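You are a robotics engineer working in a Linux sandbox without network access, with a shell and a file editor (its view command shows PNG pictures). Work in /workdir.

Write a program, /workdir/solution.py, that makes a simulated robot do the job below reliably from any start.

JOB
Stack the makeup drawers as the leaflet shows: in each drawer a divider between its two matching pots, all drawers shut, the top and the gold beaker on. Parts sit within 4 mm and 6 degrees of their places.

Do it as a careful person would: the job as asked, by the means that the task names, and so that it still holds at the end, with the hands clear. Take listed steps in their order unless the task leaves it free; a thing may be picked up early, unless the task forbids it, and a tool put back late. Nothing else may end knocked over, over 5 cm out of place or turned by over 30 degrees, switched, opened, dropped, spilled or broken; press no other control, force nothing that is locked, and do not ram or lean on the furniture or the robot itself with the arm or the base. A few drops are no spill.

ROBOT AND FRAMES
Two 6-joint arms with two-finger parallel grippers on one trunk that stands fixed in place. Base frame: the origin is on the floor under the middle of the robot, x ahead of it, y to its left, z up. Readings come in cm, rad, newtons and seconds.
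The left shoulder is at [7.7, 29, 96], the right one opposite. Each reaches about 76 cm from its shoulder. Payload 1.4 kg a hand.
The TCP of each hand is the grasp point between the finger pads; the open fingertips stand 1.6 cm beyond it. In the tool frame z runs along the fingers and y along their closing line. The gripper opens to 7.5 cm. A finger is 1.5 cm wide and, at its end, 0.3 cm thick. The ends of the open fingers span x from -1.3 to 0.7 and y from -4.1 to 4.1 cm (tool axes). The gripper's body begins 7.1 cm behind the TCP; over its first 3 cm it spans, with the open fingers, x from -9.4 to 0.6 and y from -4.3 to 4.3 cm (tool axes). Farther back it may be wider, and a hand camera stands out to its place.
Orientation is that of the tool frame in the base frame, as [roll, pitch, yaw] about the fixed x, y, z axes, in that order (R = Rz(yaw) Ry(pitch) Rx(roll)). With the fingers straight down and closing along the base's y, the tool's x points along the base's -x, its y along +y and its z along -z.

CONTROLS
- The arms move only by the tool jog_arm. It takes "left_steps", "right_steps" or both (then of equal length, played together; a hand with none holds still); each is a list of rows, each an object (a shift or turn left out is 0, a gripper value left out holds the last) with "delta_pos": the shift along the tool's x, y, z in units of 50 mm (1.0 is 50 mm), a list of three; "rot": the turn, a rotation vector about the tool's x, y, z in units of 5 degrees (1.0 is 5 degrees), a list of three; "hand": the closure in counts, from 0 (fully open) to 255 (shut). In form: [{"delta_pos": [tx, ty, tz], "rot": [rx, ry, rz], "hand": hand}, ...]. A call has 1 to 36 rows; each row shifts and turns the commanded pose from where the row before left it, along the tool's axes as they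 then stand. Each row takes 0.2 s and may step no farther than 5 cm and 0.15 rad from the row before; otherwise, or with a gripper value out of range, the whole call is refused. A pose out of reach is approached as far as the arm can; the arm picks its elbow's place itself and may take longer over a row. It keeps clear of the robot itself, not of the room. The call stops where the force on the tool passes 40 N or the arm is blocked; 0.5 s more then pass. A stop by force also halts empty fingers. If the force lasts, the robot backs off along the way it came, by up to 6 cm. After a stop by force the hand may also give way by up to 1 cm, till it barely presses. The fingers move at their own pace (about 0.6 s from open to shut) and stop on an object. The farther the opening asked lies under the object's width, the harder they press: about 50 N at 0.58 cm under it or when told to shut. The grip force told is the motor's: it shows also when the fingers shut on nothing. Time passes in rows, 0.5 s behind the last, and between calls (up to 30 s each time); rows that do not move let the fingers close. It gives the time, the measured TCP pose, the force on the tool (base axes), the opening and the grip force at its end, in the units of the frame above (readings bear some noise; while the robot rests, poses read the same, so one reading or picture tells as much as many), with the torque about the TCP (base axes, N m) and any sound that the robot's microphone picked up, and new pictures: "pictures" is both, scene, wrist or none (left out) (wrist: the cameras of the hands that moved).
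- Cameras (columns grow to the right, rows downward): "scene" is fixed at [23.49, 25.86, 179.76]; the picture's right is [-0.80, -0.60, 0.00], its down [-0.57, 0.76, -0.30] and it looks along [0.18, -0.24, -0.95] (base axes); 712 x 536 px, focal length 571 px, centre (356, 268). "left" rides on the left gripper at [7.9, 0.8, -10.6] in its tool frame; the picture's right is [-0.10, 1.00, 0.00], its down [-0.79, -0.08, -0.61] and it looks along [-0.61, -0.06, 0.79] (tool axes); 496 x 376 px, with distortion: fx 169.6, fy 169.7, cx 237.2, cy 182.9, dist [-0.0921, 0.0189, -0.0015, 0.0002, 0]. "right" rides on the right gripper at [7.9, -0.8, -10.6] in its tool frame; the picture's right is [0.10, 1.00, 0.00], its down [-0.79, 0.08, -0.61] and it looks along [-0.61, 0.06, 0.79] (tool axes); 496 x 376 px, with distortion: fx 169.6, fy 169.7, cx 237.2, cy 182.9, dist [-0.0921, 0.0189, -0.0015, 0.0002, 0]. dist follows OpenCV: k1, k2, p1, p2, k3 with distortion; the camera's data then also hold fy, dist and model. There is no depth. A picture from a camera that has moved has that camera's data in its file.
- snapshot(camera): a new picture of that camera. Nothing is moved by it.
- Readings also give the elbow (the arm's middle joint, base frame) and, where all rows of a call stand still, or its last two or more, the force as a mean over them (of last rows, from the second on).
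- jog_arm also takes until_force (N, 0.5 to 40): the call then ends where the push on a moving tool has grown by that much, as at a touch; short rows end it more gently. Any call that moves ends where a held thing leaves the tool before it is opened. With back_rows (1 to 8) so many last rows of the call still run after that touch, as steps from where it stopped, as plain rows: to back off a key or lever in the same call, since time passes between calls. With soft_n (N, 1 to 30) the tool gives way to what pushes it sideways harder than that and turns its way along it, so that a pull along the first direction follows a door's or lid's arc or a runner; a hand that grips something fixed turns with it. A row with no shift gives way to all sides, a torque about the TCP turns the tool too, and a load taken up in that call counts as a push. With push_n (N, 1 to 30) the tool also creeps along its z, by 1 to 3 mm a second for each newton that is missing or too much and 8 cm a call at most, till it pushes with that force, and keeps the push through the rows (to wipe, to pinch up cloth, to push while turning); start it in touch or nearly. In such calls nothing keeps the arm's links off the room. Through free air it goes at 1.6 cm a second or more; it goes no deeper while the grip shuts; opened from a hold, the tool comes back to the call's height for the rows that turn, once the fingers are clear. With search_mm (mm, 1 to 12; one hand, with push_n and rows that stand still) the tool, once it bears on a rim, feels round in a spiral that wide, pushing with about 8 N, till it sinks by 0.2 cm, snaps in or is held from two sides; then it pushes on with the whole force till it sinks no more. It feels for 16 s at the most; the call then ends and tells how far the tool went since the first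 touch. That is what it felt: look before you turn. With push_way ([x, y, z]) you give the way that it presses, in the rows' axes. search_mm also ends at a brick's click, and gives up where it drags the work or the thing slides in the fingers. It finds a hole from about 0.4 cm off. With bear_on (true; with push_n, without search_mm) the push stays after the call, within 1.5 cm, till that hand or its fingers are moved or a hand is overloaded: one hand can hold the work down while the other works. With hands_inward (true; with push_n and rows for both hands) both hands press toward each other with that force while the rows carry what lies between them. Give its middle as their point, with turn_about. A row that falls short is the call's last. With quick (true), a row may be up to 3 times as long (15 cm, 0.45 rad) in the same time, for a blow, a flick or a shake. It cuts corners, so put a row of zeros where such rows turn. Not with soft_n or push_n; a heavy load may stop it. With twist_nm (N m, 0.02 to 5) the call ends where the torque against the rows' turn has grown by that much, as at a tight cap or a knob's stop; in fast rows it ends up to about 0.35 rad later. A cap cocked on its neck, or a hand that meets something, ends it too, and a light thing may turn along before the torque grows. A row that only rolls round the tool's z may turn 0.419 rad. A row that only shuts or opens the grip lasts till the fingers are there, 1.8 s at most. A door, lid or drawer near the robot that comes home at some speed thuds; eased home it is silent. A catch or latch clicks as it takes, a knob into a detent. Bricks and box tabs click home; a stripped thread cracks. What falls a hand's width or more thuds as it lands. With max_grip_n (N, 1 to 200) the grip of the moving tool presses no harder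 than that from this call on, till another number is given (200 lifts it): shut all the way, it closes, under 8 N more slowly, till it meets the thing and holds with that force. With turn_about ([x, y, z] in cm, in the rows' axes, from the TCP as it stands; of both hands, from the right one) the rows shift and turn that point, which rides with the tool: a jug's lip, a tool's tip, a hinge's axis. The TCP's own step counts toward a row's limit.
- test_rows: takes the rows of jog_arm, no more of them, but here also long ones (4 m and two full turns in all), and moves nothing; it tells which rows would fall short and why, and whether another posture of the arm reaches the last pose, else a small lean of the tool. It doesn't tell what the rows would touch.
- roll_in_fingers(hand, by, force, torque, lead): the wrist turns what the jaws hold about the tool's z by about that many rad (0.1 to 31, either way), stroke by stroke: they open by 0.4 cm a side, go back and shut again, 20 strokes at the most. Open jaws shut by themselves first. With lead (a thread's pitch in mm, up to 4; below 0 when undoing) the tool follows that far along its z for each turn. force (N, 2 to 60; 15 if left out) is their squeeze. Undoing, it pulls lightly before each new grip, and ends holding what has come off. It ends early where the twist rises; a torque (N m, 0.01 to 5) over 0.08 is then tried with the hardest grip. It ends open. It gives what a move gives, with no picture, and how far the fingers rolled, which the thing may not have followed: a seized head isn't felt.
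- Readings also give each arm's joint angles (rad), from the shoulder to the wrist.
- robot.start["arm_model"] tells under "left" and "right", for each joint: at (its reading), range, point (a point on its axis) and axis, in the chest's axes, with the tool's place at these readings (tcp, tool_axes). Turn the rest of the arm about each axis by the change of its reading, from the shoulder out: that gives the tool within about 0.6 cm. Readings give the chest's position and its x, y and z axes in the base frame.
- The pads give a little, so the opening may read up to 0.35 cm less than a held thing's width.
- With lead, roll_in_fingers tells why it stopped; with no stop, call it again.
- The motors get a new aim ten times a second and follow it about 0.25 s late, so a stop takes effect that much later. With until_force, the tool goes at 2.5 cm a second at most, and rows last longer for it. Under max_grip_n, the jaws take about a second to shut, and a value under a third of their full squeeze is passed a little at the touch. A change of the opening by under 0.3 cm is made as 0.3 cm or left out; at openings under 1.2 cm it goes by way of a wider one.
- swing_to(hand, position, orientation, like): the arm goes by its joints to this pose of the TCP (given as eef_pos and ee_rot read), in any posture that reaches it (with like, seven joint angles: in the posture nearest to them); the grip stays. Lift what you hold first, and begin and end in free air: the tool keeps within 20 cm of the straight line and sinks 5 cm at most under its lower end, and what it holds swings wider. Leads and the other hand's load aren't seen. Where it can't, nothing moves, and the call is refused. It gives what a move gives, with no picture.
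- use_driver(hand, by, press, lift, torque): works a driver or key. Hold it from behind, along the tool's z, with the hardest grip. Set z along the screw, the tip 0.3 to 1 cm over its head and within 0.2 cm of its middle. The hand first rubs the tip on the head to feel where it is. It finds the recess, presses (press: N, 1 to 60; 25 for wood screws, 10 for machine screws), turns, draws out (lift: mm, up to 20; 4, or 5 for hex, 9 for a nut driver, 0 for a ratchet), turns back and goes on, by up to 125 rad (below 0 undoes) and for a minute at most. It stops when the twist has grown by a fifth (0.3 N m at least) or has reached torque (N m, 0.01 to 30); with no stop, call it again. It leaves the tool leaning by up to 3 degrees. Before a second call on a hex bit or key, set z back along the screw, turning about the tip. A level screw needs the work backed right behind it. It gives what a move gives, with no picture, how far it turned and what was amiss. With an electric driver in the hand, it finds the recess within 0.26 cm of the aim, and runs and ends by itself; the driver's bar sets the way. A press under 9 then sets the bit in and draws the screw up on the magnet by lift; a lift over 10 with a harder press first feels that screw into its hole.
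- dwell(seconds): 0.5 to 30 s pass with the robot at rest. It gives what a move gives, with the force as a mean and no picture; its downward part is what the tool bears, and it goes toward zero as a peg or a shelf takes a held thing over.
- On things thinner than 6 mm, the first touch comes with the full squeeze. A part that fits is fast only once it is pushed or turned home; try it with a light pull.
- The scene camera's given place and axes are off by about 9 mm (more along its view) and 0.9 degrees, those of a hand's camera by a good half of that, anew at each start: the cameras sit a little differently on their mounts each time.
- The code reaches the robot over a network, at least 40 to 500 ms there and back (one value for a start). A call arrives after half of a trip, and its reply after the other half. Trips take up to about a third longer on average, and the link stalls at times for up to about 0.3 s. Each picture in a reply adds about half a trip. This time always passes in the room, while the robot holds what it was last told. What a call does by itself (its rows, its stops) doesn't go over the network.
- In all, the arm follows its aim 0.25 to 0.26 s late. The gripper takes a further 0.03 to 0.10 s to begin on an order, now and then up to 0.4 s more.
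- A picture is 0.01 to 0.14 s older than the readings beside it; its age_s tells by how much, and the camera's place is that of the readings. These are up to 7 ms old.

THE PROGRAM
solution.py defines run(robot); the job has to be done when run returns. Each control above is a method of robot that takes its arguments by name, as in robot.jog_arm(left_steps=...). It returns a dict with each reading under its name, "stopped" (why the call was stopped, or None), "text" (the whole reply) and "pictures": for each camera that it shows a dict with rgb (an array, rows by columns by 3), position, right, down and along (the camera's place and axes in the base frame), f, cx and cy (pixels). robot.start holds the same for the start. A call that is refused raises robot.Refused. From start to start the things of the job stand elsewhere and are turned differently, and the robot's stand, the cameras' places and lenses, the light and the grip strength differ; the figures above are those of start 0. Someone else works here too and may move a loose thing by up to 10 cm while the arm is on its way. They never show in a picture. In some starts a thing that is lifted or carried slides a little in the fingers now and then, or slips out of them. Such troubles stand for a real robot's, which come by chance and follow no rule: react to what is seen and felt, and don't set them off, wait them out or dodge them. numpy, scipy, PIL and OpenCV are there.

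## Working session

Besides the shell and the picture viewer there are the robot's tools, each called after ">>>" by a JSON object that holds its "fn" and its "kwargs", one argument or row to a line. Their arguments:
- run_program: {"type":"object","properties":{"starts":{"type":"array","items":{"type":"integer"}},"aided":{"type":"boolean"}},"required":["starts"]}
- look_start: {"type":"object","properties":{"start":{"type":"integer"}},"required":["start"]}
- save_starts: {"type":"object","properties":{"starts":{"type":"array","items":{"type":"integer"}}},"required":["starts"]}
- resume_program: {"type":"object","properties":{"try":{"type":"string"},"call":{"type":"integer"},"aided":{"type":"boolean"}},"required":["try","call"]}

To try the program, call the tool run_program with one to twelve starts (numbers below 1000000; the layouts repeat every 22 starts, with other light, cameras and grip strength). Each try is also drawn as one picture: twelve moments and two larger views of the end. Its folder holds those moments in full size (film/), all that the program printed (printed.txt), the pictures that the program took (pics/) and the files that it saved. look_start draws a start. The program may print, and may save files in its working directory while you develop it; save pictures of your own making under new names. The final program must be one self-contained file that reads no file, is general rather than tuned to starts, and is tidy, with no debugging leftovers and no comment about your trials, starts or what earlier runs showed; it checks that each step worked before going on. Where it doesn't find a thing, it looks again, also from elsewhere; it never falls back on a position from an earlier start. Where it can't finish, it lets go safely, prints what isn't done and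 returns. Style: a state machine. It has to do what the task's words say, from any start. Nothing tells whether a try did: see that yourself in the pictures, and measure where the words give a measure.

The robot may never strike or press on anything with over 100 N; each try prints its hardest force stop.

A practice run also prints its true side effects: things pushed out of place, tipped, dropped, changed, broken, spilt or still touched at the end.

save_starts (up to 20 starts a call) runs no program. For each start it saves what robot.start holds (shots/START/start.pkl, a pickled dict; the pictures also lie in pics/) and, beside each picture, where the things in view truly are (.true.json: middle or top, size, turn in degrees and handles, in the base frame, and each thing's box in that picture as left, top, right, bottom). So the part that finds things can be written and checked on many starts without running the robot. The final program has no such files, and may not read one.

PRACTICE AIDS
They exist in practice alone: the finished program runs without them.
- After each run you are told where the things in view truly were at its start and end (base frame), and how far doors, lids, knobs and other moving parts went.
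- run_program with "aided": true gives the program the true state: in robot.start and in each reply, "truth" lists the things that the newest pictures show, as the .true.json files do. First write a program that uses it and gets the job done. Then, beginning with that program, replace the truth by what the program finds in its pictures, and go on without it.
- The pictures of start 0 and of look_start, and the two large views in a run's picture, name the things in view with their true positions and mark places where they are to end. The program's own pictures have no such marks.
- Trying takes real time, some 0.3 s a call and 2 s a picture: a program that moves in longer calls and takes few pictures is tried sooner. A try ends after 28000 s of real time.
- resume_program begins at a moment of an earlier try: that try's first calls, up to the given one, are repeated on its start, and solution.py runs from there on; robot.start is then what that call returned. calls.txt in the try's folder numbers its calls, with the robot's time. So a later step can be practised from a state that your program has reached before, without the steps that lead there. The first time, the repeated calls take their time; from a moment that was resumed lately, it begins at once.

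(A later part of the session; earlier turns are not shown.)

```bash
cd /workdir; cat src/c_arm.py; cat src/b_shapes.py
```

```text
# ---------------------------------------------------------------------------------- arms

FINGERS_DOWN = np.diag([-1.0, 1.0, -1.0])
FULL_OPENING = 7.5

# One finger as rings of corners from its tip back, with its pad in the plane y = 0.
FINGER = np.array([[(front, 0, z), (min(front, 0.55), thick, z), (back, 0.2, z), (back, 0, z)]
                   for z, front, back, thick in ((1.65, 0.4, -0.75, 0.2), (-1.35, 0.75, -3.1, 0.55),
                                                 (-5.1, 0.9, -5.6, 2.2))])
# Behind each finger the room up to the gripper's body is kept free as well.
FINGER_WEB = np.array([[(0, 0, 0), (0, 0, 0), (-back, thick, 0), (-back, 0, 0)]
                       for back, thick in ((0, 0), (0.5, 0.2), (2.6, 1.8))])


def fingers(points, opening):
    """Points of one finger, placed on both fingers of the tool."""
    return np.stack([(points + Y * opening / 2) * (1, side, 1) for side in (-1, 1)])


def hand_points(opening):
    """Points on the fingers, the gripper's body and the camera, in the tool's frame."""
    along = np.r_[0:1:7j, 1.17:2:6j]
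    rings = np.apply_along_axis(lambda values: np.interp(along, range(3), values), 0, FINGER + FINGER_WEB)
    across = np.linspace(0, 1, 5)[:, None, None, None]
    finger = (rings[:, :2] * (1 - across) + rings[:, :1:-1] * across).reshape(-1, 3)
    body = patch(np.r_[-9.4:0.9:9j], np.r_[-4.4:4.4:8j], -6.6)
    for z in (-8.5, -10.5, -13, -16):
        body += patch((-9.4, 0.9), np.r_[-4.4:4.4:6j], z) + patch((-7, -4.4, -2), (-4.4, 4.4), z)
    camera = [point for z in (-9.6, -12.8) for point in patch((3, 4.7, 6.4, 8.1, 9.8), (-1.6, 0, 1.6), z)]
    return np.vstack([*fingers(finger, opening), body, camera])


# The points behind the fingers lie far apart, so each stands for more room around it.
HAND_GIRTH = np.where(hand_points(0)[:, 2] < -6, 0.8, 0)


class Stopped(Exception):
    """A move could not be made to its end."""


class Linkage:
    """Kinematics of one arm. Angles count from the posture with upright upper arm and fingers down."""

    AXES = np.array([Z, Y, Y, Y, X, Z])

    def __init__(self, start, side):
        model, joints = start['arm_model'][side], [0, 1, 3, 4, 5, 6]
        upright = np.array([0, 0, 1, 1, 1, 0]) * np.pi / 2
        chest = pose(np.array(start['chest axes']).T, start['chest position'])
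        moved, points, signs = chest, [], []
        for joint, reading, own_axis in zip(joints, upright, self.AXES):
            point, axis = np.array(model['point'][joint]), np.array(model['axis'][joint])
            points.append(carry(moved, point[None])[0])
            signs.append(np.sign(moved[:3, :3] @ axis @ own_axis))
            rotation = spin(axis / length(axis), reading - model['at'][joint])
            moved = moved @ pose(rotation, point - rotation @ point)
        points[4] = points[5] = np.r_[points[5][:2], points[4][2]]
        self.foot = points[0]
        self.links = np.diff(points + [carry(moved, np.array([model['tcp']]))[0]], axis=0)
        self.limits = np.sort((np.array(model['range'])[joints] - upright[:, None]) * np.c_[signs])

    def within_limits(self, angles, margin):
        return np.clip(angles, self.limits[:, 0] + margin + 0.12 * np.eye(6)[2], self.limits[:, 1] - margin)

    def forward(self, angles):
        """The tool's pose, and the twist that each joint gives it per rad."""
        T, twists = pose(place=self.foot), []
        for axis, rotation, link in zip(self.AXES, turn(self.AXES * np.c_[angles]), self.links):
            along = T[:3, :3] @ axis
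            twists.append(np.r_[np.cross(T[:3, 3], along), along])
            T = T @ pose(rotation, rotation @ link)
        return T @ pose(FINGERS_DOWN), np.array(twists).T

    def solve(self, T):
        """Joint angles for tool poses, and how much farther the arm could stretch."""
        neck, upper, fore, hand, _, tool = self.links
        rotation = T[..., :3, :3] @ FINGERS_DOWN
        wrist = T[..., :3, 3] - rotation @ tool - self.foot
        heading = np.arctan2(wrist[..., 1], wrist[..., 0])
        cos, sin = np.cos(heading)[..., None], np.sin(heading)[..., None]
        ahead = cos * rotation[..., 0, :] + sin * rotation[..., 1, :]
        aside = cos * rotation[..., 1, :] - sin * rotation[..., 0, :]
        pitch = np.arctan2(ahead[..., 2], rotation[..., 2, 2])
        out = length(wrist[..., :2]) - neck[0] - hand[2] * np.sin(pitch)
        up = wrist[..., 2] - neck[2] - hand[2] * np.cos(pitch)
        a, b, span = length(upper), length(fore), np.hypot(out, up)
        bend = np.arccos(np.clip((span ** 2 - a * a - b * b) / (2 * a * b), -1, 1))
        shoulder = np.arctan2(out, up) - np.arctan2(b * np.sin(bend), a + b * np.cos(bend))
        elbow = bend - np.arctan2(fore[0], fore[2])
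        angles = np.stack([heading, shoulder, elbow, pitch - shoulder - elbow,
                           -np.arcsin(np.clip(aside[..., 2], -1, 1)),
                           np.arctan2(aside[..., 0], aside[..., 1])], -1)
        return angles, a + b - span


class Arm:
    """One arm: sends it rows, and tells where its tool and camera truly are."""

    USUAL_ANGLES = np.array([0, 0.55, -0.2, -0.55, 0, 0])
    USUAL_FRICTION = np.array([0.14, 0.4, 0.16, 0.17, 0.24, 0.16]) * DEG
    PLAY = 0.125 * DEG

    def __init__(self, robot, side, estimate):
        self.robot, self.side, self.estimate = robot, side, estimate
        self.linkage = Linkage(robot.start, side)
        # Joint errors are an offset, a gain and a ripple, plus a drift that changes with each move.
        self.joint_slot = estimate.add(np.r_[2, 2, 2, 2.5, 2.5, 2.5, [1.2] * 6, [0.3] * 12] * DEG)
        self.drift_slot = estimate.add(np.full(6, 0.1 * DEG))
        self.foot_slot = estimate.add(spread(0.8, 0.5))
        self.mount_slot = estimate.add(spread(1.0, 0.4))
        self.reading = self.aim = self.pose_in(robot.start)
        self.angles = self.linkage.solve(self.reading)[0]
        self.opening = robot.start[side + '_width']
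        self.mount = inverse(self.reading) @ View(robot.start['pictures'][side]).told
        self.lag = 0.0
        self.sag, self.friction = 0.25 * DEG * np.eye(6)[1], self.USUAL_FRICTION
        self.held = None

    def pose_in(self, reply):
        rotation = Rotation.from_euler('xyz', reply[self.side + '_ee_rot']).as_matrix()
        return pose(rotation, reply[self.side + '_eef_pos'])

    def joint_terms(self, angles):
        return np.stack([np.ones_like(angles), angles - self.USUAL_ANGLES, np.sin(2 * angles), np.cos(2 * angles)], -2)

    def joint_errors(self, angles):
        mean = self.estimate.mean
        smooth = (self.joint_terms(angles) * mean[self.joint_slot].reshape(4, 6)).sum(-2)
        return smooth + mean[self.drift_slot] + self.lag * np.eye(6)[0]

    def foot_error(self):
        foot = pose(place=self.linkage.foot)
        return foot @ from_twist(self.estimate.mean[self.foot_slot]) @ inverse(foot)

    def locate(self):
        """The true pose of the tool, and its Jacobian in the filter."""
        T, twists = self.linkage.forward(self.angles + self.joint_errors(self.angles))
        by_term = np.hstack([twists * terms for terms in self.joint_terms(self.angles)])
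        jacobian = self.estimate.jacobian(self.joint_slot, by_term)
        jacobian[:, self.drift_slot], jacobian[:, self.foot_slot] = twists, adjoint(pose(place=self.linkage.foot))
        return self.foot_error() @ T, jacobian

    @property
    def tool(self):
        return self.locate()[0]

    def camera(self):
        T, jacobian = self.locate()
        T = T @ self.mount @ from_twist(self.estimate.mean[self.mount_slot])
        jacobian[:, self.mount_slot] = adjoint(T)
        return T, jacobian

    def angles_for(self, goals):
        """What the joints read when the tool is truly at the goals, and the slack to the limits of reach."""
        true, spare = self.linkage.solve(inverse(self.foot_error()) @ goals)
        angles = true - self.joint_errors(true - self.joint_errors(true))
        low, high = self.linkage.limits.T
        return angles, np.minimum(np.minimum(angles - low, high - angles).min(-1), spare / 12)

    def nearest(self, goals):
        """The tool poses that the arm comes to where it is sent to the goals, with its joints inside their ranges."""
        angles = self.linkage.within_limits(self.angles_for(goals)[0], 0.03)
        return self.foot_error() @ [self.linkage.forward(row)[0] for row in angles + self.joint_errors(angles)]

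    def take_in(self, reply):
        self.reading = self.pose_in(reply)
        self.opening = reply[self.side + '_width']
        angles = self.linkage.solve(self.reading)[0]
        keep = np.exp(-np.abs(angles - self.angles).sum() / 0.6)
        jitter = np.hypot([0.06, 0.04, 0.04, 0.05, 0.05, 0.08], 0.1 * (1 - keep)) * DEG
        self.estimate.fade(self.drift_slot, 0.8 * keep, np.diag(jitter ** 2))
        self.lag = np.clip(self.lag - (angles[0] - self.angles[0]), -self.PLAY, self.PLAY)
        self.angles = angles

    def play(self, aims, opening=None, look=False, **options):
        """Runs through commanded poses, a row or more for each. Returns the last reply."""
        rows = []
        for far in list(aims) + [aims[-1]] * look:
            for aim in line(self.aim, far, 4.5, 0.14):
                twist = to_twist(inverse(self.aim) @ aim)
                rows.append({'delta_pos': (twist[:3] / 5).tolist(), 'rot': (twist[3:] / DEG / 5).tolist()})
                self.aim = aim
        if opening is not None:
            rows[0]['hand'] = int(round(255 * (1 - min(opening, FULL_OPENING) / FULL_OPENING)))
        while rows:
            now, rows = rows[:36], rows[36:]
            if look and not rows:
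                options['pictures'] = 'wrist'
            reply = self.robot.jog_arm(**{self.side + '_steps': now}, **options)
            self.take_in(reply)
            if reply['stopped']:
                self.aim = self.reading
                raise Stopped(reply['stopped'])
            if 'out of reach' in reply['text']:
                self.aim = self.linkage.forward(self.angles - self.sag)[0]
                raise Stopped('a row fell short')
        return reply

    def follow(self, goals, learn=0.35, **options):
        """Moves the tool through true poses, leading each joint by its sag, friction and play.

        In free air the given share of the miss at the end is learnt; in touch it should be 0.
        """
        angles, slack = self.angles_for(np.array(goals))
        if slack[-1] < -0.02 or slack.min() < -0.2:
            raise Stopped('out of reach')
        ways = np.tanh(np.diff(angles, axis=0, prepend=[self.angles]) * len(goals) / (0.1 * DEG))
        angles[:, 0] += np.abs(ways[:, 0]) * self.lag + ways[:, 0] * self.PLAY
        leads = self.linkage.within_limits(angles - self.sag + ways * self.friction, 0.01)
        reply = self.play([self.linkage.forward(row)[0] for row in leads], **options)
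        if learn and self.tool[2, 3] > goals[-1][2, 3] + 1.3 and reply[self.side + '_contact_force'][2] > 7:
            raise Stopped('something is in the way')
        miss = np.clip(self.angles - angles[-1], -2.5 * DEG, 2.5 * DEG)
        self.sag = self.sag + learn * miss
        self.friction = np.clip(self.friction - min(learn, 1 - learn) / 3 * miss * ways[-1],
                                0.6 * self.USUAL_FRICTION, 2 * self.USUAL_FRICTION)
        return reply

    def grip(self, opening, **options):
        return self.play([self.aim], opening=opening, **options)

# ---------------------------------------------------------------------------------- the parts' shapes
# A part's origin is the middle of its foot, x runs along its front and the front faces -y.

LEVEL = 4.6
PLINTH = 1.2
FRAME_FLOOR = 0.45
DRAWER_FLOOR = 0.28
RACK_SLOTS = (-4, 0, 4)
ROUND = 24
FEWEST_POINTS = 16


def outline(corners, z):
    return [((*a, z), (*b, z)) for a, b in zip(corners, corners[1:] + corners[:1])]


def uprights(corners, low, high):
    return [((*corner, low), (*corner, high)) for corner in corners]


def oblong(x, y, middle=(0, 0)):
    return [(middle[0] + i * x, middle[1] + j * y) for i, j in ((-1, -1), (1, -1), (1, 1), (-1, 1))]


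def ring(radius, middle=(0, 0), count=36):
    angles = np.arange(count) * 2 * np.pi / count
    return list(zip(middle[0] + radius * np.cos(angles), middle[1] + radius * np.sin(angles)))


def block_edges(corners, low, high):
    return outline(corners, low) + outline(corners, high) + uprights(corners, low, high)


def round_solids(radius, low, high):
    return [((-radius * np.cos(a), -radius * np.sin(a), low), (radius * np.cos(a), radius * np.sin(a), high))
            for a in np.array([18, 45, 72]) * DEG]


def patch(xs, ys, z):
    return [(x, y, z) for x in xs for y in ys]


class Shape:
    """Edges and colour patches to see a part by, solid boxes to keep clear of, and how many turns look alike."""

    def __init__(self, edges, solids, patches, turns=1):
        edges = np.array(edges, float)
        along = edges[:, 1] - edges[:, 0]
        counts = np.maximum(5 if turns == 2 else 1, (length(along) / 0.35).astype(int))
        share = np.concatenate([np.arange(1, n + 1) / (n + 1) for n in counts])
        owner = np.repeat(np.arange(len(edges)), counts)
        self.points = edges[owner, 0] + along[owner] * share[:, None]
        self.directions = along[owner] / length(along[owner])[:, None]
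        self.fewest = FEWEST_POINTS if turns == ROUND else max(FEWEST_POINTS, len(owner) // 10)
        self.solids = np.array(solids, float)
        self.size = np.abs(self.solids).max((0, 1))
        self.foot = np.array([(*corner, 0) for corner in oblong(*self.solids[:, 1, :2].max(0))])
        xs, ys = (np.linspace(-half, half, int(half) + 2) for half in self.size[:2])
        self.underside = np.array(patch(xs, ys, 0))
        self.patches = {colour: np.array(points, float) for colour, points in patches.items()}
        self.turns = turns

    def depth_in(self, points, margins):
        """How far points would have to rise to clear the solids, when those are wider by the points' margins."""
        depth = np.full(points.shape[:-1], -np.inf)
        margins = np.broadcast_to(margins, depth.shape)[..., None]
        near = (np.abs(points[..., :2]) < self.size[:2] + margins).all(-1)
        close, margins = points[near][:, None], margins[near][:, None]
        over = (close[..., :2] > self.solids[:, 0, :2] - margins) & (close[..., :2] < self.solids[:, 1, :2] + margins)
        depth[near] = np.where(over.all(-1), self.solids[:, 1, 2] - close[..., 2], -np.inf).max(-1)
        return depth

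    def edges_from(self, eye):
        """Which points lie on an edge as seen from there. A round wall has an upright one where the eye grazes it."""
        if self.turns != ROUND:
            return True
        outward, ray = self.points[:, :2], eye[:2] - self.points[:, :2]
        facing = (outward * ray).sum(1) / length(outward) / length(ray)
        on_top = self.points[:, 2] > self.size[2] - 0.01
        return np.where(self.directions[:, 2] > 0.9, np.abs(facing) < 0.09, on_top | (facing > 0))

    def hides(self, points, eye, margin):
        """Which of the points lie behind a solid that has grown by the margin."""
        ray = eye - points
        ray = np.where(np.abs(ray) < 1e-9, 1e-9, ray)
        near = (self.solids[:, None, 0] - margin - points) / ray
        far = (self.solids[:, None, 1] + margin - points) / ray
        enter, leave = np.minimum(near, far).max(-1), np.maximum(near, far).min(-1)
        return ((leave > np.maximum(enter, 0)) & (enter < 1)).any(0)


def drawer_shape():
    x, y, z, wall = 5.78, 3.885, 3.48, 0.265
    inside = oblong(x - wall, y - wall)
    edges = block_edges(oblong(x, y), 0, z) + outline(inside, z)
    solids = [((-x, -y, 0), (x, y, DRAWER_FLOOR)), ((-x, -y, 0), (wall - x, y, z)), ((x - wall, -y, 0), (x, y, z)),
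              ((-x, -y, 0), (x, wall - y, z)), ((-x, y - wall, 0), (x, y, z)),
              ((-0.52, -y, 0), (0.52, -3.25, 3.2)), ((-0.52, 3.25, 0), (0.52, y, 3.2)),
              ((-0.4, -5.4, 1.2), (0.4, -4.6, 2.0))]
    return Shape(edges, solids, {'own': patch((-4.6, -2, 2, 4.6), (-2.8, 0, 2.8), z)})


def frame_shape(foot=0.0):
    x, y, z, side, back, floor = 7.07, 4.235, foot + 4.5, 1.19, 0.58, foot + FRAME_FLOOR
    walls = [(-x, -y), (side - x, -y), (side - x, y - back), (x - side, y - back), (x - side, -y),
             (x, -y), (x, y), (-x, y)]
    edges = (outline(walls, z) + uprights(walls, floor, z) + outline(oblong(x, y), foot)
             + outline(walls[1:5], floor))
    solids = [((-x, -y, foot), (x, y, floor)), ((-x, -y, foot), (side - x, y, z)),
              ((x - side, -y, foot), (x, y, z)), ((-x, y - back, foot), (x, y, z))]
    solids += [((pin - 0.25, -1.72, z), (pin + 0.25, -1.22, z + 0.85)) for pin in (-6.5, 6.5)]
    patches = {'own': patch((-6.5, 6.5), (-3.5, 0.5, 2, 3.5), z) + patch((-4, 0, 4), (-2, 2), floor)}
    rim = patch((-6, -3, 0, 3, 6), (-4.7, 4.7), foot) + patch((-7.5, 7.5), (-3, 0, 3), foot)
    patches['marble' if foot else 'not marble'] = rim
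    if foot:
        edges += outline(oblong(7.81, 5.01), 0) + outline(oblong(7.81, 5.01), foot - 0.1)
        solids.append(((-7.81, -5.01, 0), (7.81, 5.01, foot - 0.1)))
    return Shape(edges, solids, patches)


def top_shape():
    x, y, z, fin = 7.08, 4.26, 1.28, 3.62
    edges = (block_edges(oblong(x, y), 0, z) + block_edges(oblong(0.275, 2.95), z, fin)
             + outline(ring(2.28, (-3.3, 0)), z) + outline(oblong(2.22, 3.21, (3.3, 0)), z))
    solids = [((-x, -y, 0), (x, y, z)), ((-0.275, -2.95, 0), (0.275, 2.95, fin))]
    return Shape(edges, solids, {'own': patch((-6.3, -3.3, 3.3, 6.3), (-3.5, 0, 3.5), z)})


def divider_shape():
    x, y, z = 0.2, 3.55, 3.1
    return Shape(block_edges(oblong(x, y), 0, z), [((-x, -y, 0), (x, y, z))],
                 {'own': patch((0,), (-3.1, -2.4, -1.7, 1.7, 2.4, 3.1), z)}, turns=2)


def rack_shape(filled=()):
    x, y, z = 5.2, 2.0, 1.15
    edges, solids = block_edges(oblong(x, y), 0, z), [((-x, -y, 0), (x, y, z))]
    for slot in filled:
        edges += block_edges(oblong(0.2, 3.55, (slot, 0)), 0.4, 3.5)
        solids.append(((slot - 0.2, -3.55, 0.4), (slot + 0.2, 3.55, 3.5)))
    return Shape(edges, solids,
                 {'own': patch((-4.8, -2.7, -2, -1.3, 1.3, 2, 2.7, 4.8), (-1.3, 0, 1.3), z),
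                  'green': patch((-2.5, -1.5, 1.5, 2.5), (-3.2, 3.2), 0) + patch((-6.5, 6.5), (-1, 1), 0),
                  'white': patch(RACK_SLOTS, (-3, -1, 1, 3), 3.2)}, turns=2)


def pot_shape():
    radius, z = 1.92, 2.67
    edges = (outline(ring(radius), z) + outline(ring(radius), 1.57) + outline(ring(1.88), 0.08)
             + uprights(ring(radius), 0.2, 2.5))
    return Shape(edges, round_solids(radius - 0.05, 0, z), {'own': [(*point, z) for point in ring(1.4, count=12)]}, ROUND)


def beaker_shape():
    radius, z = 2.15, 7.0
    edges = block_edges(ring(radius), 0, z) + outline(ring(radius - 0.25), z)
    return Shape(edges, round_solids(radius - 0.05, 0, z), {'own': [(*point, z) for point in ring(1.5, count=12)]}, ROUND)


SHAPES = {'base': frame_shape(PLINTH), 'frame': frame_shape(), 'top': top_shape(), 'drawer': drawer_shape(),
          'rack': rack_shape(RACK_SLOTS), 'bare rack': rack_shape(), 'divider': divider_shape(),
          'pot': pot_shape(), 'beaker': beaker_shape()}
```

```bash
cd /workdir; cat src/b_view.py; cat dev/harness.py; cat dev/show.py; cat dev/l.sh
```

```text
# ---------------------------------------------------------------------------------- pictures

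EDGE_BLURS = (6, 4, 2.5, 1.3)
EDGE_BINS = 12
EDGE_NOISE = 1.0
MAT_COLOUR = np.float32([116, 132, 112])
# The least and the greatest hue, saturation and brightness.
COLOURS = {'yellow': ((39, 0.35, 0.15), (66, 1, 9)), 'blue': ((190, 0.25, 0.15), (230, 1, 9)),
           'pink': ((315, 0.18, 0.25), (355, 0.65, 9)), 'wood': ((25, 0.345, 0.1), (39, 0.7, 9)),
           'gold': ((14, 0.58, 0.02), (50, 1, 9)), 'brass': ((22, 0.33, 0.1), (62, 1, 9)),
           'white': ((0, 0, 0.42), (360, 0.115, 9)), 'black': ((0, 0, 0), (360, 0.5, 0.3)),
           'green': ((80, 0.08, 0.2), (150, 0.3, 9)), 'marble': ((0, 0, 0.33), (75, 0.22, 9))}


class View:
    """One picture with its lens, and the searches for edges and colours in it."""

    def __init__(self, picture):
        self.image = self.balanced(picture['rgb'].astype(np.float32))
        self.size = np.array(self.image.shape[1::-1])
        self.focal = np.array([picture['f'], picture.get('fy', picture['f'])])
        self.middle = np.array([picture['cx'], picture['cy']])
        self.distortion = list(picture.get('dist', (0, 0, 0, 0)))[:4]
        axes = np.array([picture['right'], picture['down'], picture['along']]).T
        self.told = pose(nearest_rotation(axes), picture['position'])
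        self.covered = np.zeros(self.image.shape[:2], np.uint8)
        self.hsv = cv2.cvtColor(cv2.GaussianBlur(self.image, (0, 0), 0.7) / 255, cv2.COLOR_RGB2HSV)
        self.ridges, self.maps, self.masks = None, {}, {}
        self.random = np.random.default_rng(0)

    @staticmethod
    def balanced(image):
        """The picture with its colour cast and brightness set by the green mat."""
        small = cv2.resize(image, None, fx=0.25, fy=0.25, interpolation=cv2.INTER_AREA)
        mat = cv2.inRange(cv2.cvtColor(small / 255, cv2.COLOR_RGB2HSV), (55, 0.07, 0.25), (185, 0.35, 0.95)) > 0
        return image * (MAT_COLOUR / np.median(small[mat], axis=0)) if mat.mean() > 0.008 else image

    def project(self, points):
        """Pixels of points that are given in the camera's frame."""
        depth = np.maximum(points[..., 2], 0.5)
        x, y = points[..., 0] / depth, points[..., 1] / depth
        k1, k2, p1, p2 = self.distortion
        r2 = x * x + y * y
        scale = 1 + r2 * (k1 + k2 * r2) + 2 * (p1 * y + p2 * x)
        return np.stack([x * scale + p2 * r2, y * scale + p1 * r2], -1) * self.focal + self.middle

    def rays(self, pixels):
        lens = np.array([[self.focal[0], 0, self.middle[0]], [0, self.focal[1], self.middle[1]], [0, 0, 1]])
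        flat = cv2.undistortPoints(np.float64(pixels).reshape(-1, 1, 2), lens, np.float64(self.distortion))
        return np.c_[flat[:, 0], np.ones(len(flat))]

    def cells(self, pixels):
        cell = np.clip(pixels + 0.5, 0, self.size - 1).astype(int)
        return cell[..., 1], cell[..., 0]

    def shows(self, points):
        pixels = self.project(points)
        inside = (pixels > 5).all(-1) & (pixels < self.size - 6).all(-1) & (points[..., 2] > 2.5)
        return inside & (self.covered[self.cells(pixels)] == 0)

    def cover(self, points):
        """Leaves the outline of these points out of all searches."""
        hull = cv2.convexHull(np.clip(self.project(points), -2000, 2000).round().astype(np.int32))
        cv2.fillConvexPoly(self.covered, hull, 1)
        cv2.polylines(self.covered, [hull], True, 1, 5)

    def colour_mask(self, colour):
        if colour.startswith('not '):
            return ~self.colour_mask(colour[4:])
        if colour not in self.masks:
            self.masks[colour] = cv2.inRange(self.hsv, *np.float64(COLOURS[colour]))
        return self.masks[colour]

    def has_colour(self, colour, points):
        return self.colour_mask(colour)[self.cells(self.project(points))] > 0

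    def tints(self, points):
        """The colours at these points, on a scale on which brightness counts little."""
        pixels = self.project(points).astype(np.float32)
        light = np.log(cv2.remap(self.image, pixels[None], None, cv2.INTER_LINEAR)[0] + 12)
        return light - 0.7 * light.mean(1, keepdims=True)

    def normals(self, points, directions):
        pixels = self.project(points)
        along = self.project(points + 0.05 * directions) - pixels
        along /= length(along)[..., None] + 1e-9
        return pixels, along[..., ::-1] * (1, -1)

    def edge_map(self, blur):
        """For each direction, how near each pixel is to an edge that runs that way."""
        if self.ridges is None:
            light = np.log(cv2.GaussianBlur(self.image, (0, 0), 0.8) + 12)
            light = 1.5 * light - 0.92 * light.mean(2, keepdims=True)
            dx, dy = (cv2.Sobel(light, cv2.CV_32F, i, 1 - i) / 8 for i in (1, 0))
            even, odd = (dx * dx - dy * dy).sum(2), 2 * (dx * dy).sum(2)
            power, angle = np.hypot(even, odd), np.arctan2(odd, even) / 2
            row, column = np.indices(power.shape, dtype=np.float32)
            strength = power / (power + 0.04 ** 2) * (self.covered == 0)
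            for way in (-1, 1):
                strength *= power >= cv2.remap(power, column + way * np.cos(angle), row + way * np.sin(angle),
                                               cv2.INTER_LINEAR)
            self.ridges = [strength * np.cos(angle - k * np.pi / EDGE_BINS) ** 16 for k in range(EDGE_BINS)]
        if blur not in self.maps:
            disc = cv2.getStructuringElement(cv2.MORPH_ELLIPSE, (2 * int(blur) + 1,) * 2)
            maps = np.array([cv2.GaussianBlur(cv2.dilate(ridge, disc), (0, 0), 0.6 * blur) for ridge in self.ridges])
            self.maps[blur] = maps - 0.6 * maps.mean(0)
        return self.maps[blur]

    def edge_bins(self, points, directions):
        normal = self.normals(points, directions)[1]
        return np.round(np.arctan2(normal[..., 1], normal[..., 0]) / np.pi * EDGE_BINS).astype(int) % EDGE_BINS

    def edge_score(self, points, bins, blur):
        return self.edge_map(blur)[(bins, *self.cells(self.project(points)))].mean(-1)

    def pixel_jacobian(self, T, points):
        """How the pixels of a body at T move with a twist in its own frame (n x 2 x 6)."""
        pixels = self.project(carry(T @ from_twist(np.eye(7, 6) * 1e-4), points))
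        return np.moveaxis(pixels[:6] - pixels[6], 0, -1) / 1e-4

    def seek(self, T, points, directions, cov):
        """The twist, likely under cov, that best lays a body's edges on the picture's. A wide search."""
        chosen = self.random.permutation(len(points))[:140]
        points, directions, root = points[chosen], directions[chosen], np.linalg.cholesky(cov)
        moves = (self.pixel_jacobian(T, points) @ root).reshape(-1, 6)
        stiffness = moves.T @ moves / len(points)
        doubt = np.sqrt(np.trace(stiffness))
        if doubt < 1.2:
            return np.zeros(6)
        bins = self.edge_bins(carry(T, points), directions @ T[:3, :3].T)
        trials = self.random.normal(size=(int(np.clip(250 * doubt, 500, 5000)), 6)) * 1.2
        trials[0] = 0
        for blur in np.repeat([blur for blur in EDGE_BLURS if blur < max(doubt, 2.6)], 2):
            score = self.edge_score(carry(T @ from_twist(trials @ root.T), points), bins, blur)
            best = trials[np.argsort(0.004 * (trials ** 2).sum(1) - score)[:30]]
            scatter = np.linalg.cholesky(np.linalg.inv(stiffness / (0.35 * blur) ** 2 + 4 * np.eye(6)))
            trials = np.repeat(best, int(np.clip(3 * doubt, 15, 50)), 0)
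            trials = np.vstack([best, trials + self.random.normal(size=trials.shape) @ scatter.T])
        return root @ best[0]

    def nearest_edges(self, pixels, normals, reach):
        """How far along each normal the next edge lies, and its contrast."""
        offsets = np.arange(-reach - 1, reach + 1.01, 0.5)
        profile = 0
        for aside in (-1.5, 0, 1.5):
            where = (pixels + aside * normals[:, ::-1] * (1, -1))[:, None] + normals[:, None] * offsets[:, None]
            profile = profile + cv2.remap(self.image, where.astype(np.float32), None, cv2.INTER_CUBIC) / 3
        slope, offsets = length(profile[:, 2:] - profile[:, :-2]), offsets[2:-2]
        before, here, after = slope[:, :-2], slope[:, 1:-1], slope[:, 2:]
        merit = ((here > before) & (here >= after)) * np.sqrt(here) * np.exp(-0.5 * (offsets / (0.6 * reach)) ** 2)
        pick = np.arange(len(pixels)), merit.argmax(1)
        between = (before - after)[pick] / np.minimum((before - 2 * here + after)[pick], -1e-6) / 4
        return offsets[pick[1]] + np.clip(between, -0.25, 0.25), here[pick] * (merit[pick] > 0)

    def refine(self, T, points, directions, cov, twist):
        """Fits a body's edges closely. Returns its twist from T and that twist's covariance."""
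        prior = np.linalg.inv(cov)
        for reach in (3, 3, 2, 2, 2):
            now = T @ from_twist(twist)
            pixels, normals = self.normals(carry(now, points), directions @ now[:3, :3].T)
            miss, contrast = self.nearest_edges(pixels, normals, reach)
            slopes = np.einsum('ni,nij->nj', normals, self.pixel_jacobian(now, points))
            trust = np.clip((contrast - 4) / 20, 0, 1) ** 2 / EDGE_NOISE ** 2
            step = np.zeros(6)
            for _ in range(4):
                weights = trust / (1 + ((miss - slopes @ step) / (0.25 * reach)) ** 2)
                after = np.linalg.inv(prior + slopes.T @ (slopes * weights[:, None]))
                step = after @ (slopes.T @ (weights * miss) - prior @ twist)
            twist = twist + step
        return twist, after



# ======== development only
import pickle, traceback, os, time as _time
np.set_printoptions(precision=2, suppress=True, linewidth=220)
class Rec:
    def __init__(s, robot): s.r = robot; s.start = robot.start; s.Refused = robot.Refused; s.n = 0; s.pics = 0; s.last = robot.start; s.calls = []
    def __getattr__(s, name):
        if name.startswith('__'): raise AttributeError(name)
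        def call(**k):
            r = getattr(s.r, name)(**k); s.n += 1; s.last = r
            s.calls.append((s.n, name, k, {a: b for a, b in r.items() if a not in ('pictures', 'truth')}))
            if r.get('stopped'): LOG('   STOPPED', r['stopped'])
            if r.get('sound') or 'sound' in r.get('text', '') or 'heard' in r.get('text', ''): LOG('   SOUND', [l for l in r['text'].split('\n') if 'sound' in l or 'heard' in l])
            return r
        return call
_out = None; JOB = None; REC = None; TRACE = []
def LOG(*a): print(*a, file=_out, flush=True)
def _truth(reply):
    H = dict(base=3.3, frame=2.7, top=1.9, drawer=1.8, divider=1.55, pot=1.35, beaker=3.5); o = []
    for t in reply.get('truth', []):
        k = t['name'].split()[-1]
        if k in H: o.append((k, pose(spin(Z, t['yaw'] * DEG), t['centre']) @ shift(0, .8 * (k == 'drawer'), -H[k]), t['tilt']))
    return o
def _snap(tag, view, eye, reply, cam):
    cv2.imwrite(f'v{REC.n:04d}.jpg', reply['pictures'][cam]['rgb'][..., ::-1], [1, 97])
    TRACE.append(dict(n=REC.n, tag=tag, eye=eye, pic={k: v for k, v in reply['pictures'][cam].items() if k != 'rgb'}, covered=np.packbits(view.covered), truth=reply.get('truth'),
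                      parts=[(p.kind, p.colour, p.pose, isinstance(p.holder, Arm)) for p in JOB.world.known()]))
_look = World.look
def look(self, arm, reply):
    view, m = _look(self, arm, reply); j = JOB; s = f" #{REC.n} {STATE[:7]} {arm.side[0]} w{arm.opening:.2f} Fz{reply[arm.side + '_contact_force'][2]:.0f} off{arm.reading[2, 3] - arm.aim[2, 3]:.1f}"
    f = lambda T: '%.1f %.1f %.1f/%.1f %.1f %.1f' % (*to_twist(T)[:3] * 10, *to_twist(T)[3:] / DEG)
    try:
        p = j.plan.part
        if STATE in ('approach', 'grasp') and not arm.held: s += ' T@g ' + f(inverse(p.pose) @ arm.tool @ inverse(j.plan.grip) if 0 else inverse(p.pose @ shift(*j.plan.grip[:3, 3])) @ arm.tool @ inverse(pose(j.plan.grip[:3, :3])))
        elif STATE not in ('survey', 'find_again', 'find_dropped'):
            s += ' P@g ' + f(inverse(j.target()) @ p.pose)
            if arm.held and STATE in ('lift', 'bring', 'back_out', 'recover'): s += ' hand ' + f(p.relative @ j.plan.grip)
            tr = _truth(reply)
            if tr and j.step.support and j.plan.spot is None:
                near = lambda q: min([t for t in tr if t[0] == q.kind], key=lambda t: length(t[1][:3, 3] - q.pose[:3, 3] - ZOFF[0]))
                a, b = near(p), near(j.step.support.part); ZOFF[0] = b[1][:3, 3] - j.step.support.part.pose[:3, 3]; E = inverse(b[1] @ j.step.seat) @ a[1]
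                s += ' TRUE %.1f %.1f %.1f' % tuple(E[:3, 3] * 10) + f" {yaw_of(E) / DEG:.0f} t{a[2]}"
    except Exception: pass
    LOG(s, '|', ' '.join(f'{q.kind[:2]}{"*" * (j.plan is not None and q is j.plan.part)}{x * 100:.0f}' for q, x in m.items() if x is not None and (STATE == 'survey' or x < .35 or j.plan and q is j.plan.part or j.step and j.step.support and q is j.step.support.part)))
    _snap(STATE, view, arm.camera()[0], reply, arm.side)
    return view, m
World.look = look; ZOFF = [np.zeros(3)]
_cd = World.check_drawer
def _check_drawer(self, view, camera, d, m):
    a = d.rest; _cd(self, view, camera, d, m)
    if d.rest is not a: LOG('DRAWER_OUT', d.relative[1, 3].round(2))
World.check_drawer = _check_drawer
_init = Stopped.__init__
Stopped.__init__ = lambda s, *a: (_init(s, *a), LOG('   RAISED', str(a[0])[:40]))[0]
def _save(name, state):
    JOB.robot = JOB.world.robot = None
    for a in JOB.world.arms: a.robot = None
    pickle.dump((JOB, state, REC.n), open(name, 'wb')); _attach()
def _attach():
    JOB.robot = JOB.world.robot = REC
    for a in JOB.world.arms: a.robot = REC
def run(robot):
    global _out, JOB, REC, STATE
    _out = open('log.txt', 'w'); REC = Rec(robot)
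    import sys, types
    mod = sys.modules.setdefault('sol', types.ModuleType('sol'))
    for k, v in list(globals().items()):
        if isinstance(v, type) and v.__module__ == Job.__module__ and v is not Job: v.__module__ = 'sol'; setattr(mod, k, v)
    Job.__module__ = 'sol'; mod.Job = Job
    if RESUME:
        JOB, name, REC.n = pickle.load(open(RESUME, 'rb')); _attach(); state = getattr(JOB, name)
        for p in JOB.world.parts: p.shape = SHAPES[p.kind.replace('rack', 'bare rack')]
        for a, b in zip(JOB.steps, leaflet()): vars(a).update({k: v for k, v in vars(b).items() if k not in ('part', 'support')})
        JOB.planner.seat_costs = {s: JOB.planner.seat_cost(s) for s in JOB.steps}
    else:
        JOB = Job(REC); state = JOB.survey
    def traced(name, method):
        def wrapper(self):
            global STATE
            STATE = name
            if name == 'next_step':
                done = sum(s.done for s in self.steps); _save(f'state{done:02d}_{REC.n}.pkl', name)
                if done >= STOP_AFTER: raise KeyboardInterrupt
            extra = ''
            if name == 'approach':
                p = self.plan; extra = f"{self.step} {p.arm.side} at {p.part.pose[:3, 3]} yaw {yaw_of(p.part.pose) / DEG:.0f} grip {p.grip[:3, 3]} tilt {tilt_of(p.grip @ pose(FINGERS_DOWN)) / DEG:.0f} cost {p.cost:.1f} spot {None if p.spot is None else (p.spot[:2, 3], round(yaw_of(p.spot) / DEG))}"
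            if extra or name in ('recover', 'give_up', 'find_again', 'finish', 'find_dropped', 'find_tower', 'set_aside', 'let_go'): LOG(name.upper(), extra)
            return method(self)
        return wrapper
    names = list(vars(Job)); helpers = ('target', 'tool_for', 'misplacement', 'candidates')
    import inspect
    for name in names[names.index('survey'):]:
        m = vars(Job)[name]
        if inspect.isfunction(m) and name not in helpers and m.__code__.co_argcount == 1: setattr(Job, name, traced(name, m))
    state = getattr(JOB, state.__name__); t0 = _time.process_time()
    try: JOB.run(state)
    except KeyboardInterrupt: pass
    except Exception: LOG(traceback.format_exc()); print('CRASH', traceback.format_exc()[-300:])
    LOG('end cpu', round(_time.process_time() - t0), 'site', JOB.planner.site is not None and (JOB.planner.site[:2, 3], round(yaw_of(JOB.planner.site) / DEG)))
    pickle.dump((TRACE, REC.calls), open('trace.pkl', 'wb'))
# show.py run n [n...] [crop x0,y0,x1,y1] [z3] [raw] : overlay of the tracked parts
exec(open('/workdir/dev/lib.py').read())
def frame(run, TR, n, z=2, crop=None, raw=False):
    t = [t for t in TR if t['n'] == n][-1]; bgr = cv2.imread(f'{run}/v{n:04d}.jpg'); view = View(dict(t['pic'], rgb=bgr[..., ::-1]))
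    im = cv2.resize(bgr, None, fx=z, fy=z, interpolation=cv2.INTER_CUBIC); eye = t['eye']
    for kind, col, T, held in ([] if raw else t['parts']):
        S = SHAPES[kind.replace('rack','bare rack')]; P = carry(inverse(eye) @ T, S.points); s = view.shows(P) & ~S.hides(S.points, (inverse(T) @ eye)[:3, 3], -0.02)
        for k2, _, T2, _ in t['parts']:
            if T2 is not T: s &= ~SHAPES[k2.replace('rack','bare rack')].hides(carry(inverse(T2) @ T, S.points), (inverse(T2) @ eye)[:3, 3], 0.03)
        for u in view.project(P[s]): cv2.circle(im, tuple(np.round((u + .5) * z - .5).astype(int).tolist()), 1, (0, 0, 255) if held else (0, 255, 0), -1)
    if crop: im = im[int(crop[1] * z):int(crop[3] * z), int(crop[0] * z):int(crop[2] * z)]
    cv2.putText(im, str(n), (4, 16), 0, .55, (255, 255, 0), 2); return im
if __name__ == '__main__':
    a = sys.argv[1:]; run = glob.glob(f'/workdir/runs/{a[0]}')[0]; TR = pickle.load(open(run + '/trace.pkl', 'rb'))[0]
    z = ([float(x[1:]) for x in a if x[0] == 'z'] + [1])[0]; crop = ([list(map(int, x.split(','))) for x in a if ',' in x] + [None])[0]
    ims = [frame(run, TR, int(n), z, crop, 'raw' in a) for n in a[1:] if n.isdigit()]
    cols = max(1, min(len(ims), 1500 // max(i.shape[1] for i in ims))); H = max(i.shape[0] for i in ims); W = max(i.shape[1] for i in ims)
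    out = np.zeros((H * -(-len(ims) // cols), W * cols, 3), np.uint8)
    for i, im in enumerate(ims): out[i // cols * H:i // cols * H + im.shape[0], i % cols * W:i % cols * W + im.shape[1]] = im
    cv2.imwrite('/workdir/tmp/s.png', out)
#!/bin/bash
# l.sh RUN first last : log lines of these calls, shortened
awk -v a=$2 -v b=$3 '{ if ($1 ~ /^#/) n=substr($1,2)+0; if (n>=a && n<=b) print }' /workdir/runs/$1/log.txt | sed -E 's/ w[0-9.]+ / /; s/ +/ /g; s/(\.[0-9])[0-9]/\1/g' | cut -c1-${4:-135}
```

```bash
cd /workdir; ls runs | tail -14; head -60 runs/020_start138/log.txt | cut -c1-200
```

```text
019_start142
019_start143
020_start138
020_start141
020_start143
020_start144
020_start145
020_start146
020_start147
020_start148
020_start149
020_start150
020_start151
020_start152
 #4 survey r w7.51 Fz0 off0.1 | po62 po58 po58 po58 po63 po58 be42
 #6 survey l w7.51 Fz-0 off-0.1 | dr46 dr55 fr44 dr54
 #8 survey r w7.51 Fz-0 off0.2 | ba47 ra46 di50 di48 di47 dr44
 #10 survey l w7.51 Fz0 off-0.1 | fr49 dr51
 #11 survey l w7.51 Fz0 off-0.0 | dr59 to56 fr63
 #13 survey r w7.51 Fz-1 off0.2 | be47 po57 po53 po55 po53
 #15 survey l w7.51 Fz1 off-0.1 | fr40 dr53 dr38 po50
 #16 survey l w7.51 Fz-0 off-0.0 | fr46 dr36 dr56
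APPROACH wood base at 0 cm right at [61.2  -3.09 74.76] yaw 51 grip [-0.59  3.95  4.31] tilt 37 cost 8.0 spot (array([50.5,  0. ]), 0)
 #18 approac r w2.18 Fz0 off0.3 T@g -4.4 -4.8 57.8/-0.1 0.2 -0.5 | ba*53
 #19 approac r w2.18 Fz1 off0.5 T@g -0.3 1.8 35.4/0.2 -0.2 0.1 | ba*48 fr31
 #20 grasp r w2.18 Fz1 off0.6 T@g 0.6 0.3 2.4/-0.0 -0.0 0.1 | ba*46 fr21
 #22 lift r w0.59 Fz-6 off-3.0 P@g 92.3 -37.4 6.5/-0.4 4.6 50.6 hand 1.4 0.2 1.9/0.2 -0.2 0.2 | ba*52 fr31
 #23 lift r w0.59 Fz-7 off-4.3 P@g 77.5 -43.9 15.5/-0.3 8.1 50.1 hand 1.3 0.2 1.9/0.2 -0.2 0.2 | ba*52 fr31
 #24 bring r w0.59 Fz-6 off-2.9 P@g -3.9 8.9 18.2/1.3 0.5 1.2 hand 1.7 0.2 1.9/0.2 -0.4 0.2 | ba*50 dr17 po32 fr20
 #25 stand_o r w0.59 Fz-4 off-2.7 P@g -2.7 1.5 10.5/0.8 -0.0 0.2 | ba*54
 #26 stand_o r w0.59 Fz-2 off-2.1 P@g 0.5 2.8 0.7/0.5 -0.3 0.1 | ba*55 po30
 #28 release r w1.70 Fz-3 off-0.7 P@g 0.3 3.0 0.2/-0.1 -0.1 -0.0 | ba*51 po33
APPROACH wood base at 0 cm left at [50.53  0.3  74.82] yaw -0 grip [-0.68  3.95  4.51] tilt 19 cost 0.1 spot None
 #30 approac l w2.18 Fz0 off0.0 T@g 0.0 1.9 59.5/-0.9 -0.4 0.3 | ba*51
 #31 approac l w2.18 Fz-1 off0.2 T@g -1.0 0.6 31.5/-0.1 -0.1 0.1 | ba*53
 #32 grasp l w2.18 Fz2 off0.4 T@g -1.3 -0.5 -1.9/0.1 0.3 -0.1 | ba*54
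 #34 lift l w0.59 Fz-7 off-2.7 P@g -32.3 70.9 8.1/-0.1 5.3 90.2 hand -2.2 -0.1 -2.5/-0.4 -0.4 0.4 | ba*57
 #35 lift l w0.59 Fz-7 off-3.0 P@g -34.5 67.8 27.4/-0.3 6.3 90.1 hand -2.2 -0.1 -2.6/-0.5 -0.4 0.4 | ba*54 fr29
 #36 bring l w0.59 Fz-8 off-2.8 P@g 0.1 6.6 21.1/1.4 0.4 -0.5 hand -2.3 -0.1 -2.5/-0.5 -0.1 0.4 | ba*54 di28
 #37 stand_o l w0.59 Fz-5 off-1.9 P@g 0.1 2.5 9.0/0.9 -0.0 0.0 | ba*57 di31
 #38 stand_o l w0.59 Fz-1 off-1.1 P@g 0.1 1.8 1.9/0.2 0.1 -0.1 | ba*58 di23
 #40 release l w1.66 Fz-0 off-0.5 P@g 0.2 1.6 0.2/0.1 0.1 -0.3 | ba*59
APPROACH yellow drawer at 2 cm left at [51.61 34.73 74.77] yaw -89 grip [ 2.05 -3.75  2.92] tilt 10 cost 0.4 spot None
 #41 approac l w1.66 Fz-0 off-0.3 T@g -2.0 6.3 55.0/0.1 -0.4 -1.0 | dr*61
 #42 approac l w1.66 Fz1 off0.4 T@g 0.1 -1.7 33.4/-0.4 0.1 -0.1 | dr*61
 #43 grasp l w1.66 Fz2 off0.5 T@g 0.5 -1.4 0.1/-0.3 0.1 -0.0 | dr*53
 #45 lift l w0.22 Fz-2 off-0.5 P@g -366.6 85.7 17.3/-0.8 -0.2 2.0 hand 0.4 -0.2 -1.4/0.2 -0.2 0.2 TRUE -366.6 83.8 17.5 2 t0 | dr*54 dr22
 #46 bring l w0.22 Fz-0 off-0.5 P@g 1.3 -3.1 69.1/0.1 -0.3 -0.2 hand 0.4 -0.1 -1.4/0.2 -0.2 0.2 TRUE 1.2 -2.8 68.5 0 t1 | dr*53 ba51
 #47 line_up l w0.22 Fz-2 off-0.6 P@g 2.7 -4.9 50.9/-0.4 -4.6 0.2 TRUE 1.3 -4.8 49.5 0 t5 | dr*53 ba55
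 #48 enter l w0.22 Fz-0 off0.2 P@g -0.3 -5.7 25.3/-0.2 -0.2 0.1 TRUE -0.7 -5.8 24.5 0 t0 | dr*52 ba64
 #49 seat l w0.22 Fz3 off0.9 P@g 0.4 -4.6 1.5/0.0 -0.0 -0.1 TRUE 0.3 -4.8 0.5 0 t1 | ba57 dr*60
 #50 slide_s l w0.22 Fz0 off0.5 P@g 0.1 -0.6 1.6/-0.3 0.1 -0.0 TRUE 0.2 0.2 0.5 0 t0 | ba64 dr*62
 #52 release l w1.33 Fz-1 off-0.4 P@g 0.1 -0.6 0.5/-0.8 -0.3 -0.1 TRUE 0.2 0.2 0.5 0 t0 | ba50 dr*61
APPROACH white divider at 2 cm right at [ 56.74 -25.77  75.16] yaw -89 grip [ 0.   -0.68  3.01] tilt 19 cost 0.1 spot None
 #54 approac r w2.00 Fz-0 off0.2 T@g 3.1 -0.7 56.9/-0.0 -0.2 -0.0 | di*37
 #55 approac r w2.00 Fz1 off0.4 T@g -0.2 -0.1 35.8/0.2 0.2 0.5 | di*42
 #56 grasp r w2.00 Fz-1 off0.5 T@g -0.3 0.2 2.1/0.2 0.1 0.2 | di*39
 #58 lift r w0.30 Fz-1 off-0.6 P@g 237.2 150.8 19.6/0.1 -0.0 1.8 hand -0.8 -0.0 -0.3/0.1 -0.1 0.0 TRUE 236.3 150.1 19.7 2 t0 | di*46
 #59 bring r w0.30 Fz-1 off0.2 P@g -0.9 -0.1 60.0/-0.1 -0.1 0.4 hand -1.1 -0.1 -0.4/0.2 0.0 -0.0 TRUE -0.1 -1.0 60.7 0 t0 | dr56 di*39
 #60 line_up r w0.30 Fz-0 off0.1 P@g 0.5 -2.0 40.9/-4.3 -0.2 -0.1 TRUE 0.9 -2.0 40.7 0 t4 | dr57 di*44 di32
 #61 enter r w0.30 Fz1 off0.3 P@g -0.4 -0.5 19.4/0.3 0.1 -0.2 TRUE -0.1 -1.0 19.7 0 t0 | dr60 di*38 fr35
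 #62 seat r w0.30 Fz1 off0.6 P@g -0.6 0.3 0.4/-0.1 -0.3 0.2 TRUE -0.1 -0.0 1.7 0 t0 | dr56
 #64 release r w1.52 Fz-0 off-0.5 P@g -0.6 0.2 0.1/-0.6 -0.3 0.2 TRUE -0.1 -0.0 0.7 0 t0 | dr60 fr31 di*41
APPROACH yellow pot at 2 cm right at [ 47.69 -24.07  74.8 ] yaw -166 grip [0.58 0.   2.71] tilt 10 cost 0.3 spot None
 #65 approac r w5.40 Fz1 off0.2 T@g 1.5 0.4 54.5/0.3 -0.1 0.8 | po*58 dr52 di35
 #66 approac r w5.40 Fz0 off0.4 T@g -0.5 -0.8 34.7/-0.3 -0.1 0.7 | po*57 dr48
 #67 grasp r w5.40 Fz1 off0.4 T@g -0.1 -0.7 0.0/-0.2 -0.2 0.6 | po*59 dr56 di27
 #69 lift r w3.70 Fz-1 off-0.4 P@g 248.8 58.3 15.8/-0.6 -1.0 -75.4 hand -0.9 -0.0 -1.6/0.1 0.6 -0.0 TRUE 249.7 57.9 16.7 3 t0 | po*59 dr55
 #70 bring r w3.70 Fz0 off0.2 P@g 2.1 4.4 59.9/-0.3 -0.5 -0.1 hand -0.7 -0.1 -1.9/-0.1 1.0 0.0 TRUE 3.6 4.6 61.7 78 t1 | dr58 po*59 fr23
 #71 line_up r w3.70 Fz-1 off-0.2 P@g -0.5 1.3 43.5/0.4 0.1 0.1 TRUE 0.6 1.5 44.7 78 t2 | dr57 po*60 fr26
 #72 line_up r w3.70 Fz1 off0.2 P@g 0.2 -1.0 40.2/-0.1 -0.1 0.1 TRUE 1.7 -1.5 41.7 78 t2 | dr54 po*60 fr26
 #73 enter r w3.70 Fz0 off0.2 P@g 0.9 -1.6 18.9/-0.1 -0.3 0.1 TRUE 1.7 -1.5 19.7 78 t2 | dr51 po*56 fr23
 #74 seat r w3.70 Fz1 off0.3 P@g 0.0 -0.6 4.3/0.0 0.5 0.1 TRUE 0.7 -0.5 5.7 78 t2 | dr39 po*55
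 #75 seat r w3.70 Fz1 off0.4 P@g 0.3 -0.6 0.6/-0.2 0.3 -0.0 TRUE 0.7 -0.5 1.7 78 t2 | dr40 po*51
```

```bash
cd /workdir; grep -n -A60 'APPROACH wood frame' runs/020_start138/log.txt | head -50 | cut -c1-200
```

```text
76:APPROACH wood frame at 6 cm right at [33.72 15.95 74.84] yaw 176 grip [0.68 3.95 3.31] tilt 19 cost 0.2 spot None
77- #93 approac r w2.11 Fz-1 off0.0 T@g 1.1 -1.7 54.4/-0.3 -0.1 0.6 | fr*15 ba9 di34
78-FIND_AGAIN 
79- #96 find_ag l w7.51 Fz-0 off-0.1 | fr*50
80- #97 find_ag l w7.51 Fz1 off-0.3 | 
81:APPROACH wood frame at 6 cm right at [33.69 15.97 74.87] yaw 176 grip [0.68 3.95 3.31] tilt 19 cost 0.2 spot None
82- #99 approac r w2.11 Fz-0 off0.1 T@g 1.6 -3.1 54.6/0.4 -0.8 -0.8 | fr*25 ba10 di24
83- #100 approac r w2.11 Fz1 off0.4 T@g -1.6 -0.6 35.3/-0.2 0.0 -0.3 | fr*11 ba7 di14
84-FIND_AGAIN 
85- #103 find_ag l w7.51 Fz0 off0.0 | fr*50
86- #104 find_ag l w7.51 Fz-1 off-0.3 | ba34
87:APPROACH wood frame at 6 cm right at [33.72 15.98 74.84] yaw 176 grip [0.68 3.95 3.31] tilt 19 cost 0.2 spot None
88- #106 approac r w2.11 Fz-1 off0.2 T@g 4.9 -3.6 55.9/-0.2 0.2 0.3 | fr*16 ba8 di24
89-FIND_AGAIN 
90- #109 find_ag l w7.51 Fz0 off-0.0 | fr*57
91- #110 find_ag l w7.51 Fz1 off-0.3 | ba40
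92:APPROACH wood frame at 6 cm right at [34.04 15.94 74.67] yaw 177 grip [0.68 3.95 3.31] tilt 19 cost 0.2 spot None
93- #112 approac r w2.11 Fz-0 off0.0 T@g -3.7 -2.1 53.6/-0.1 -0.2 -0.0 | fr*20 ba8 di23
94-FIND_AGAIN 
95- #115 find_ag l w7.51 Fz-0 off-0.1 | fr*50
96- #116 find_ag l w7.51 Fz0 off-0.3 | ba43
97-GIVE_UP 
98-FINISH 
99-end cpu 62 site (array([42., -2.]), -90)
```

```bash
cd /workdir/dev; python3 show.py 020_start138 93 96 100 z1
```

```text
(no output)
```

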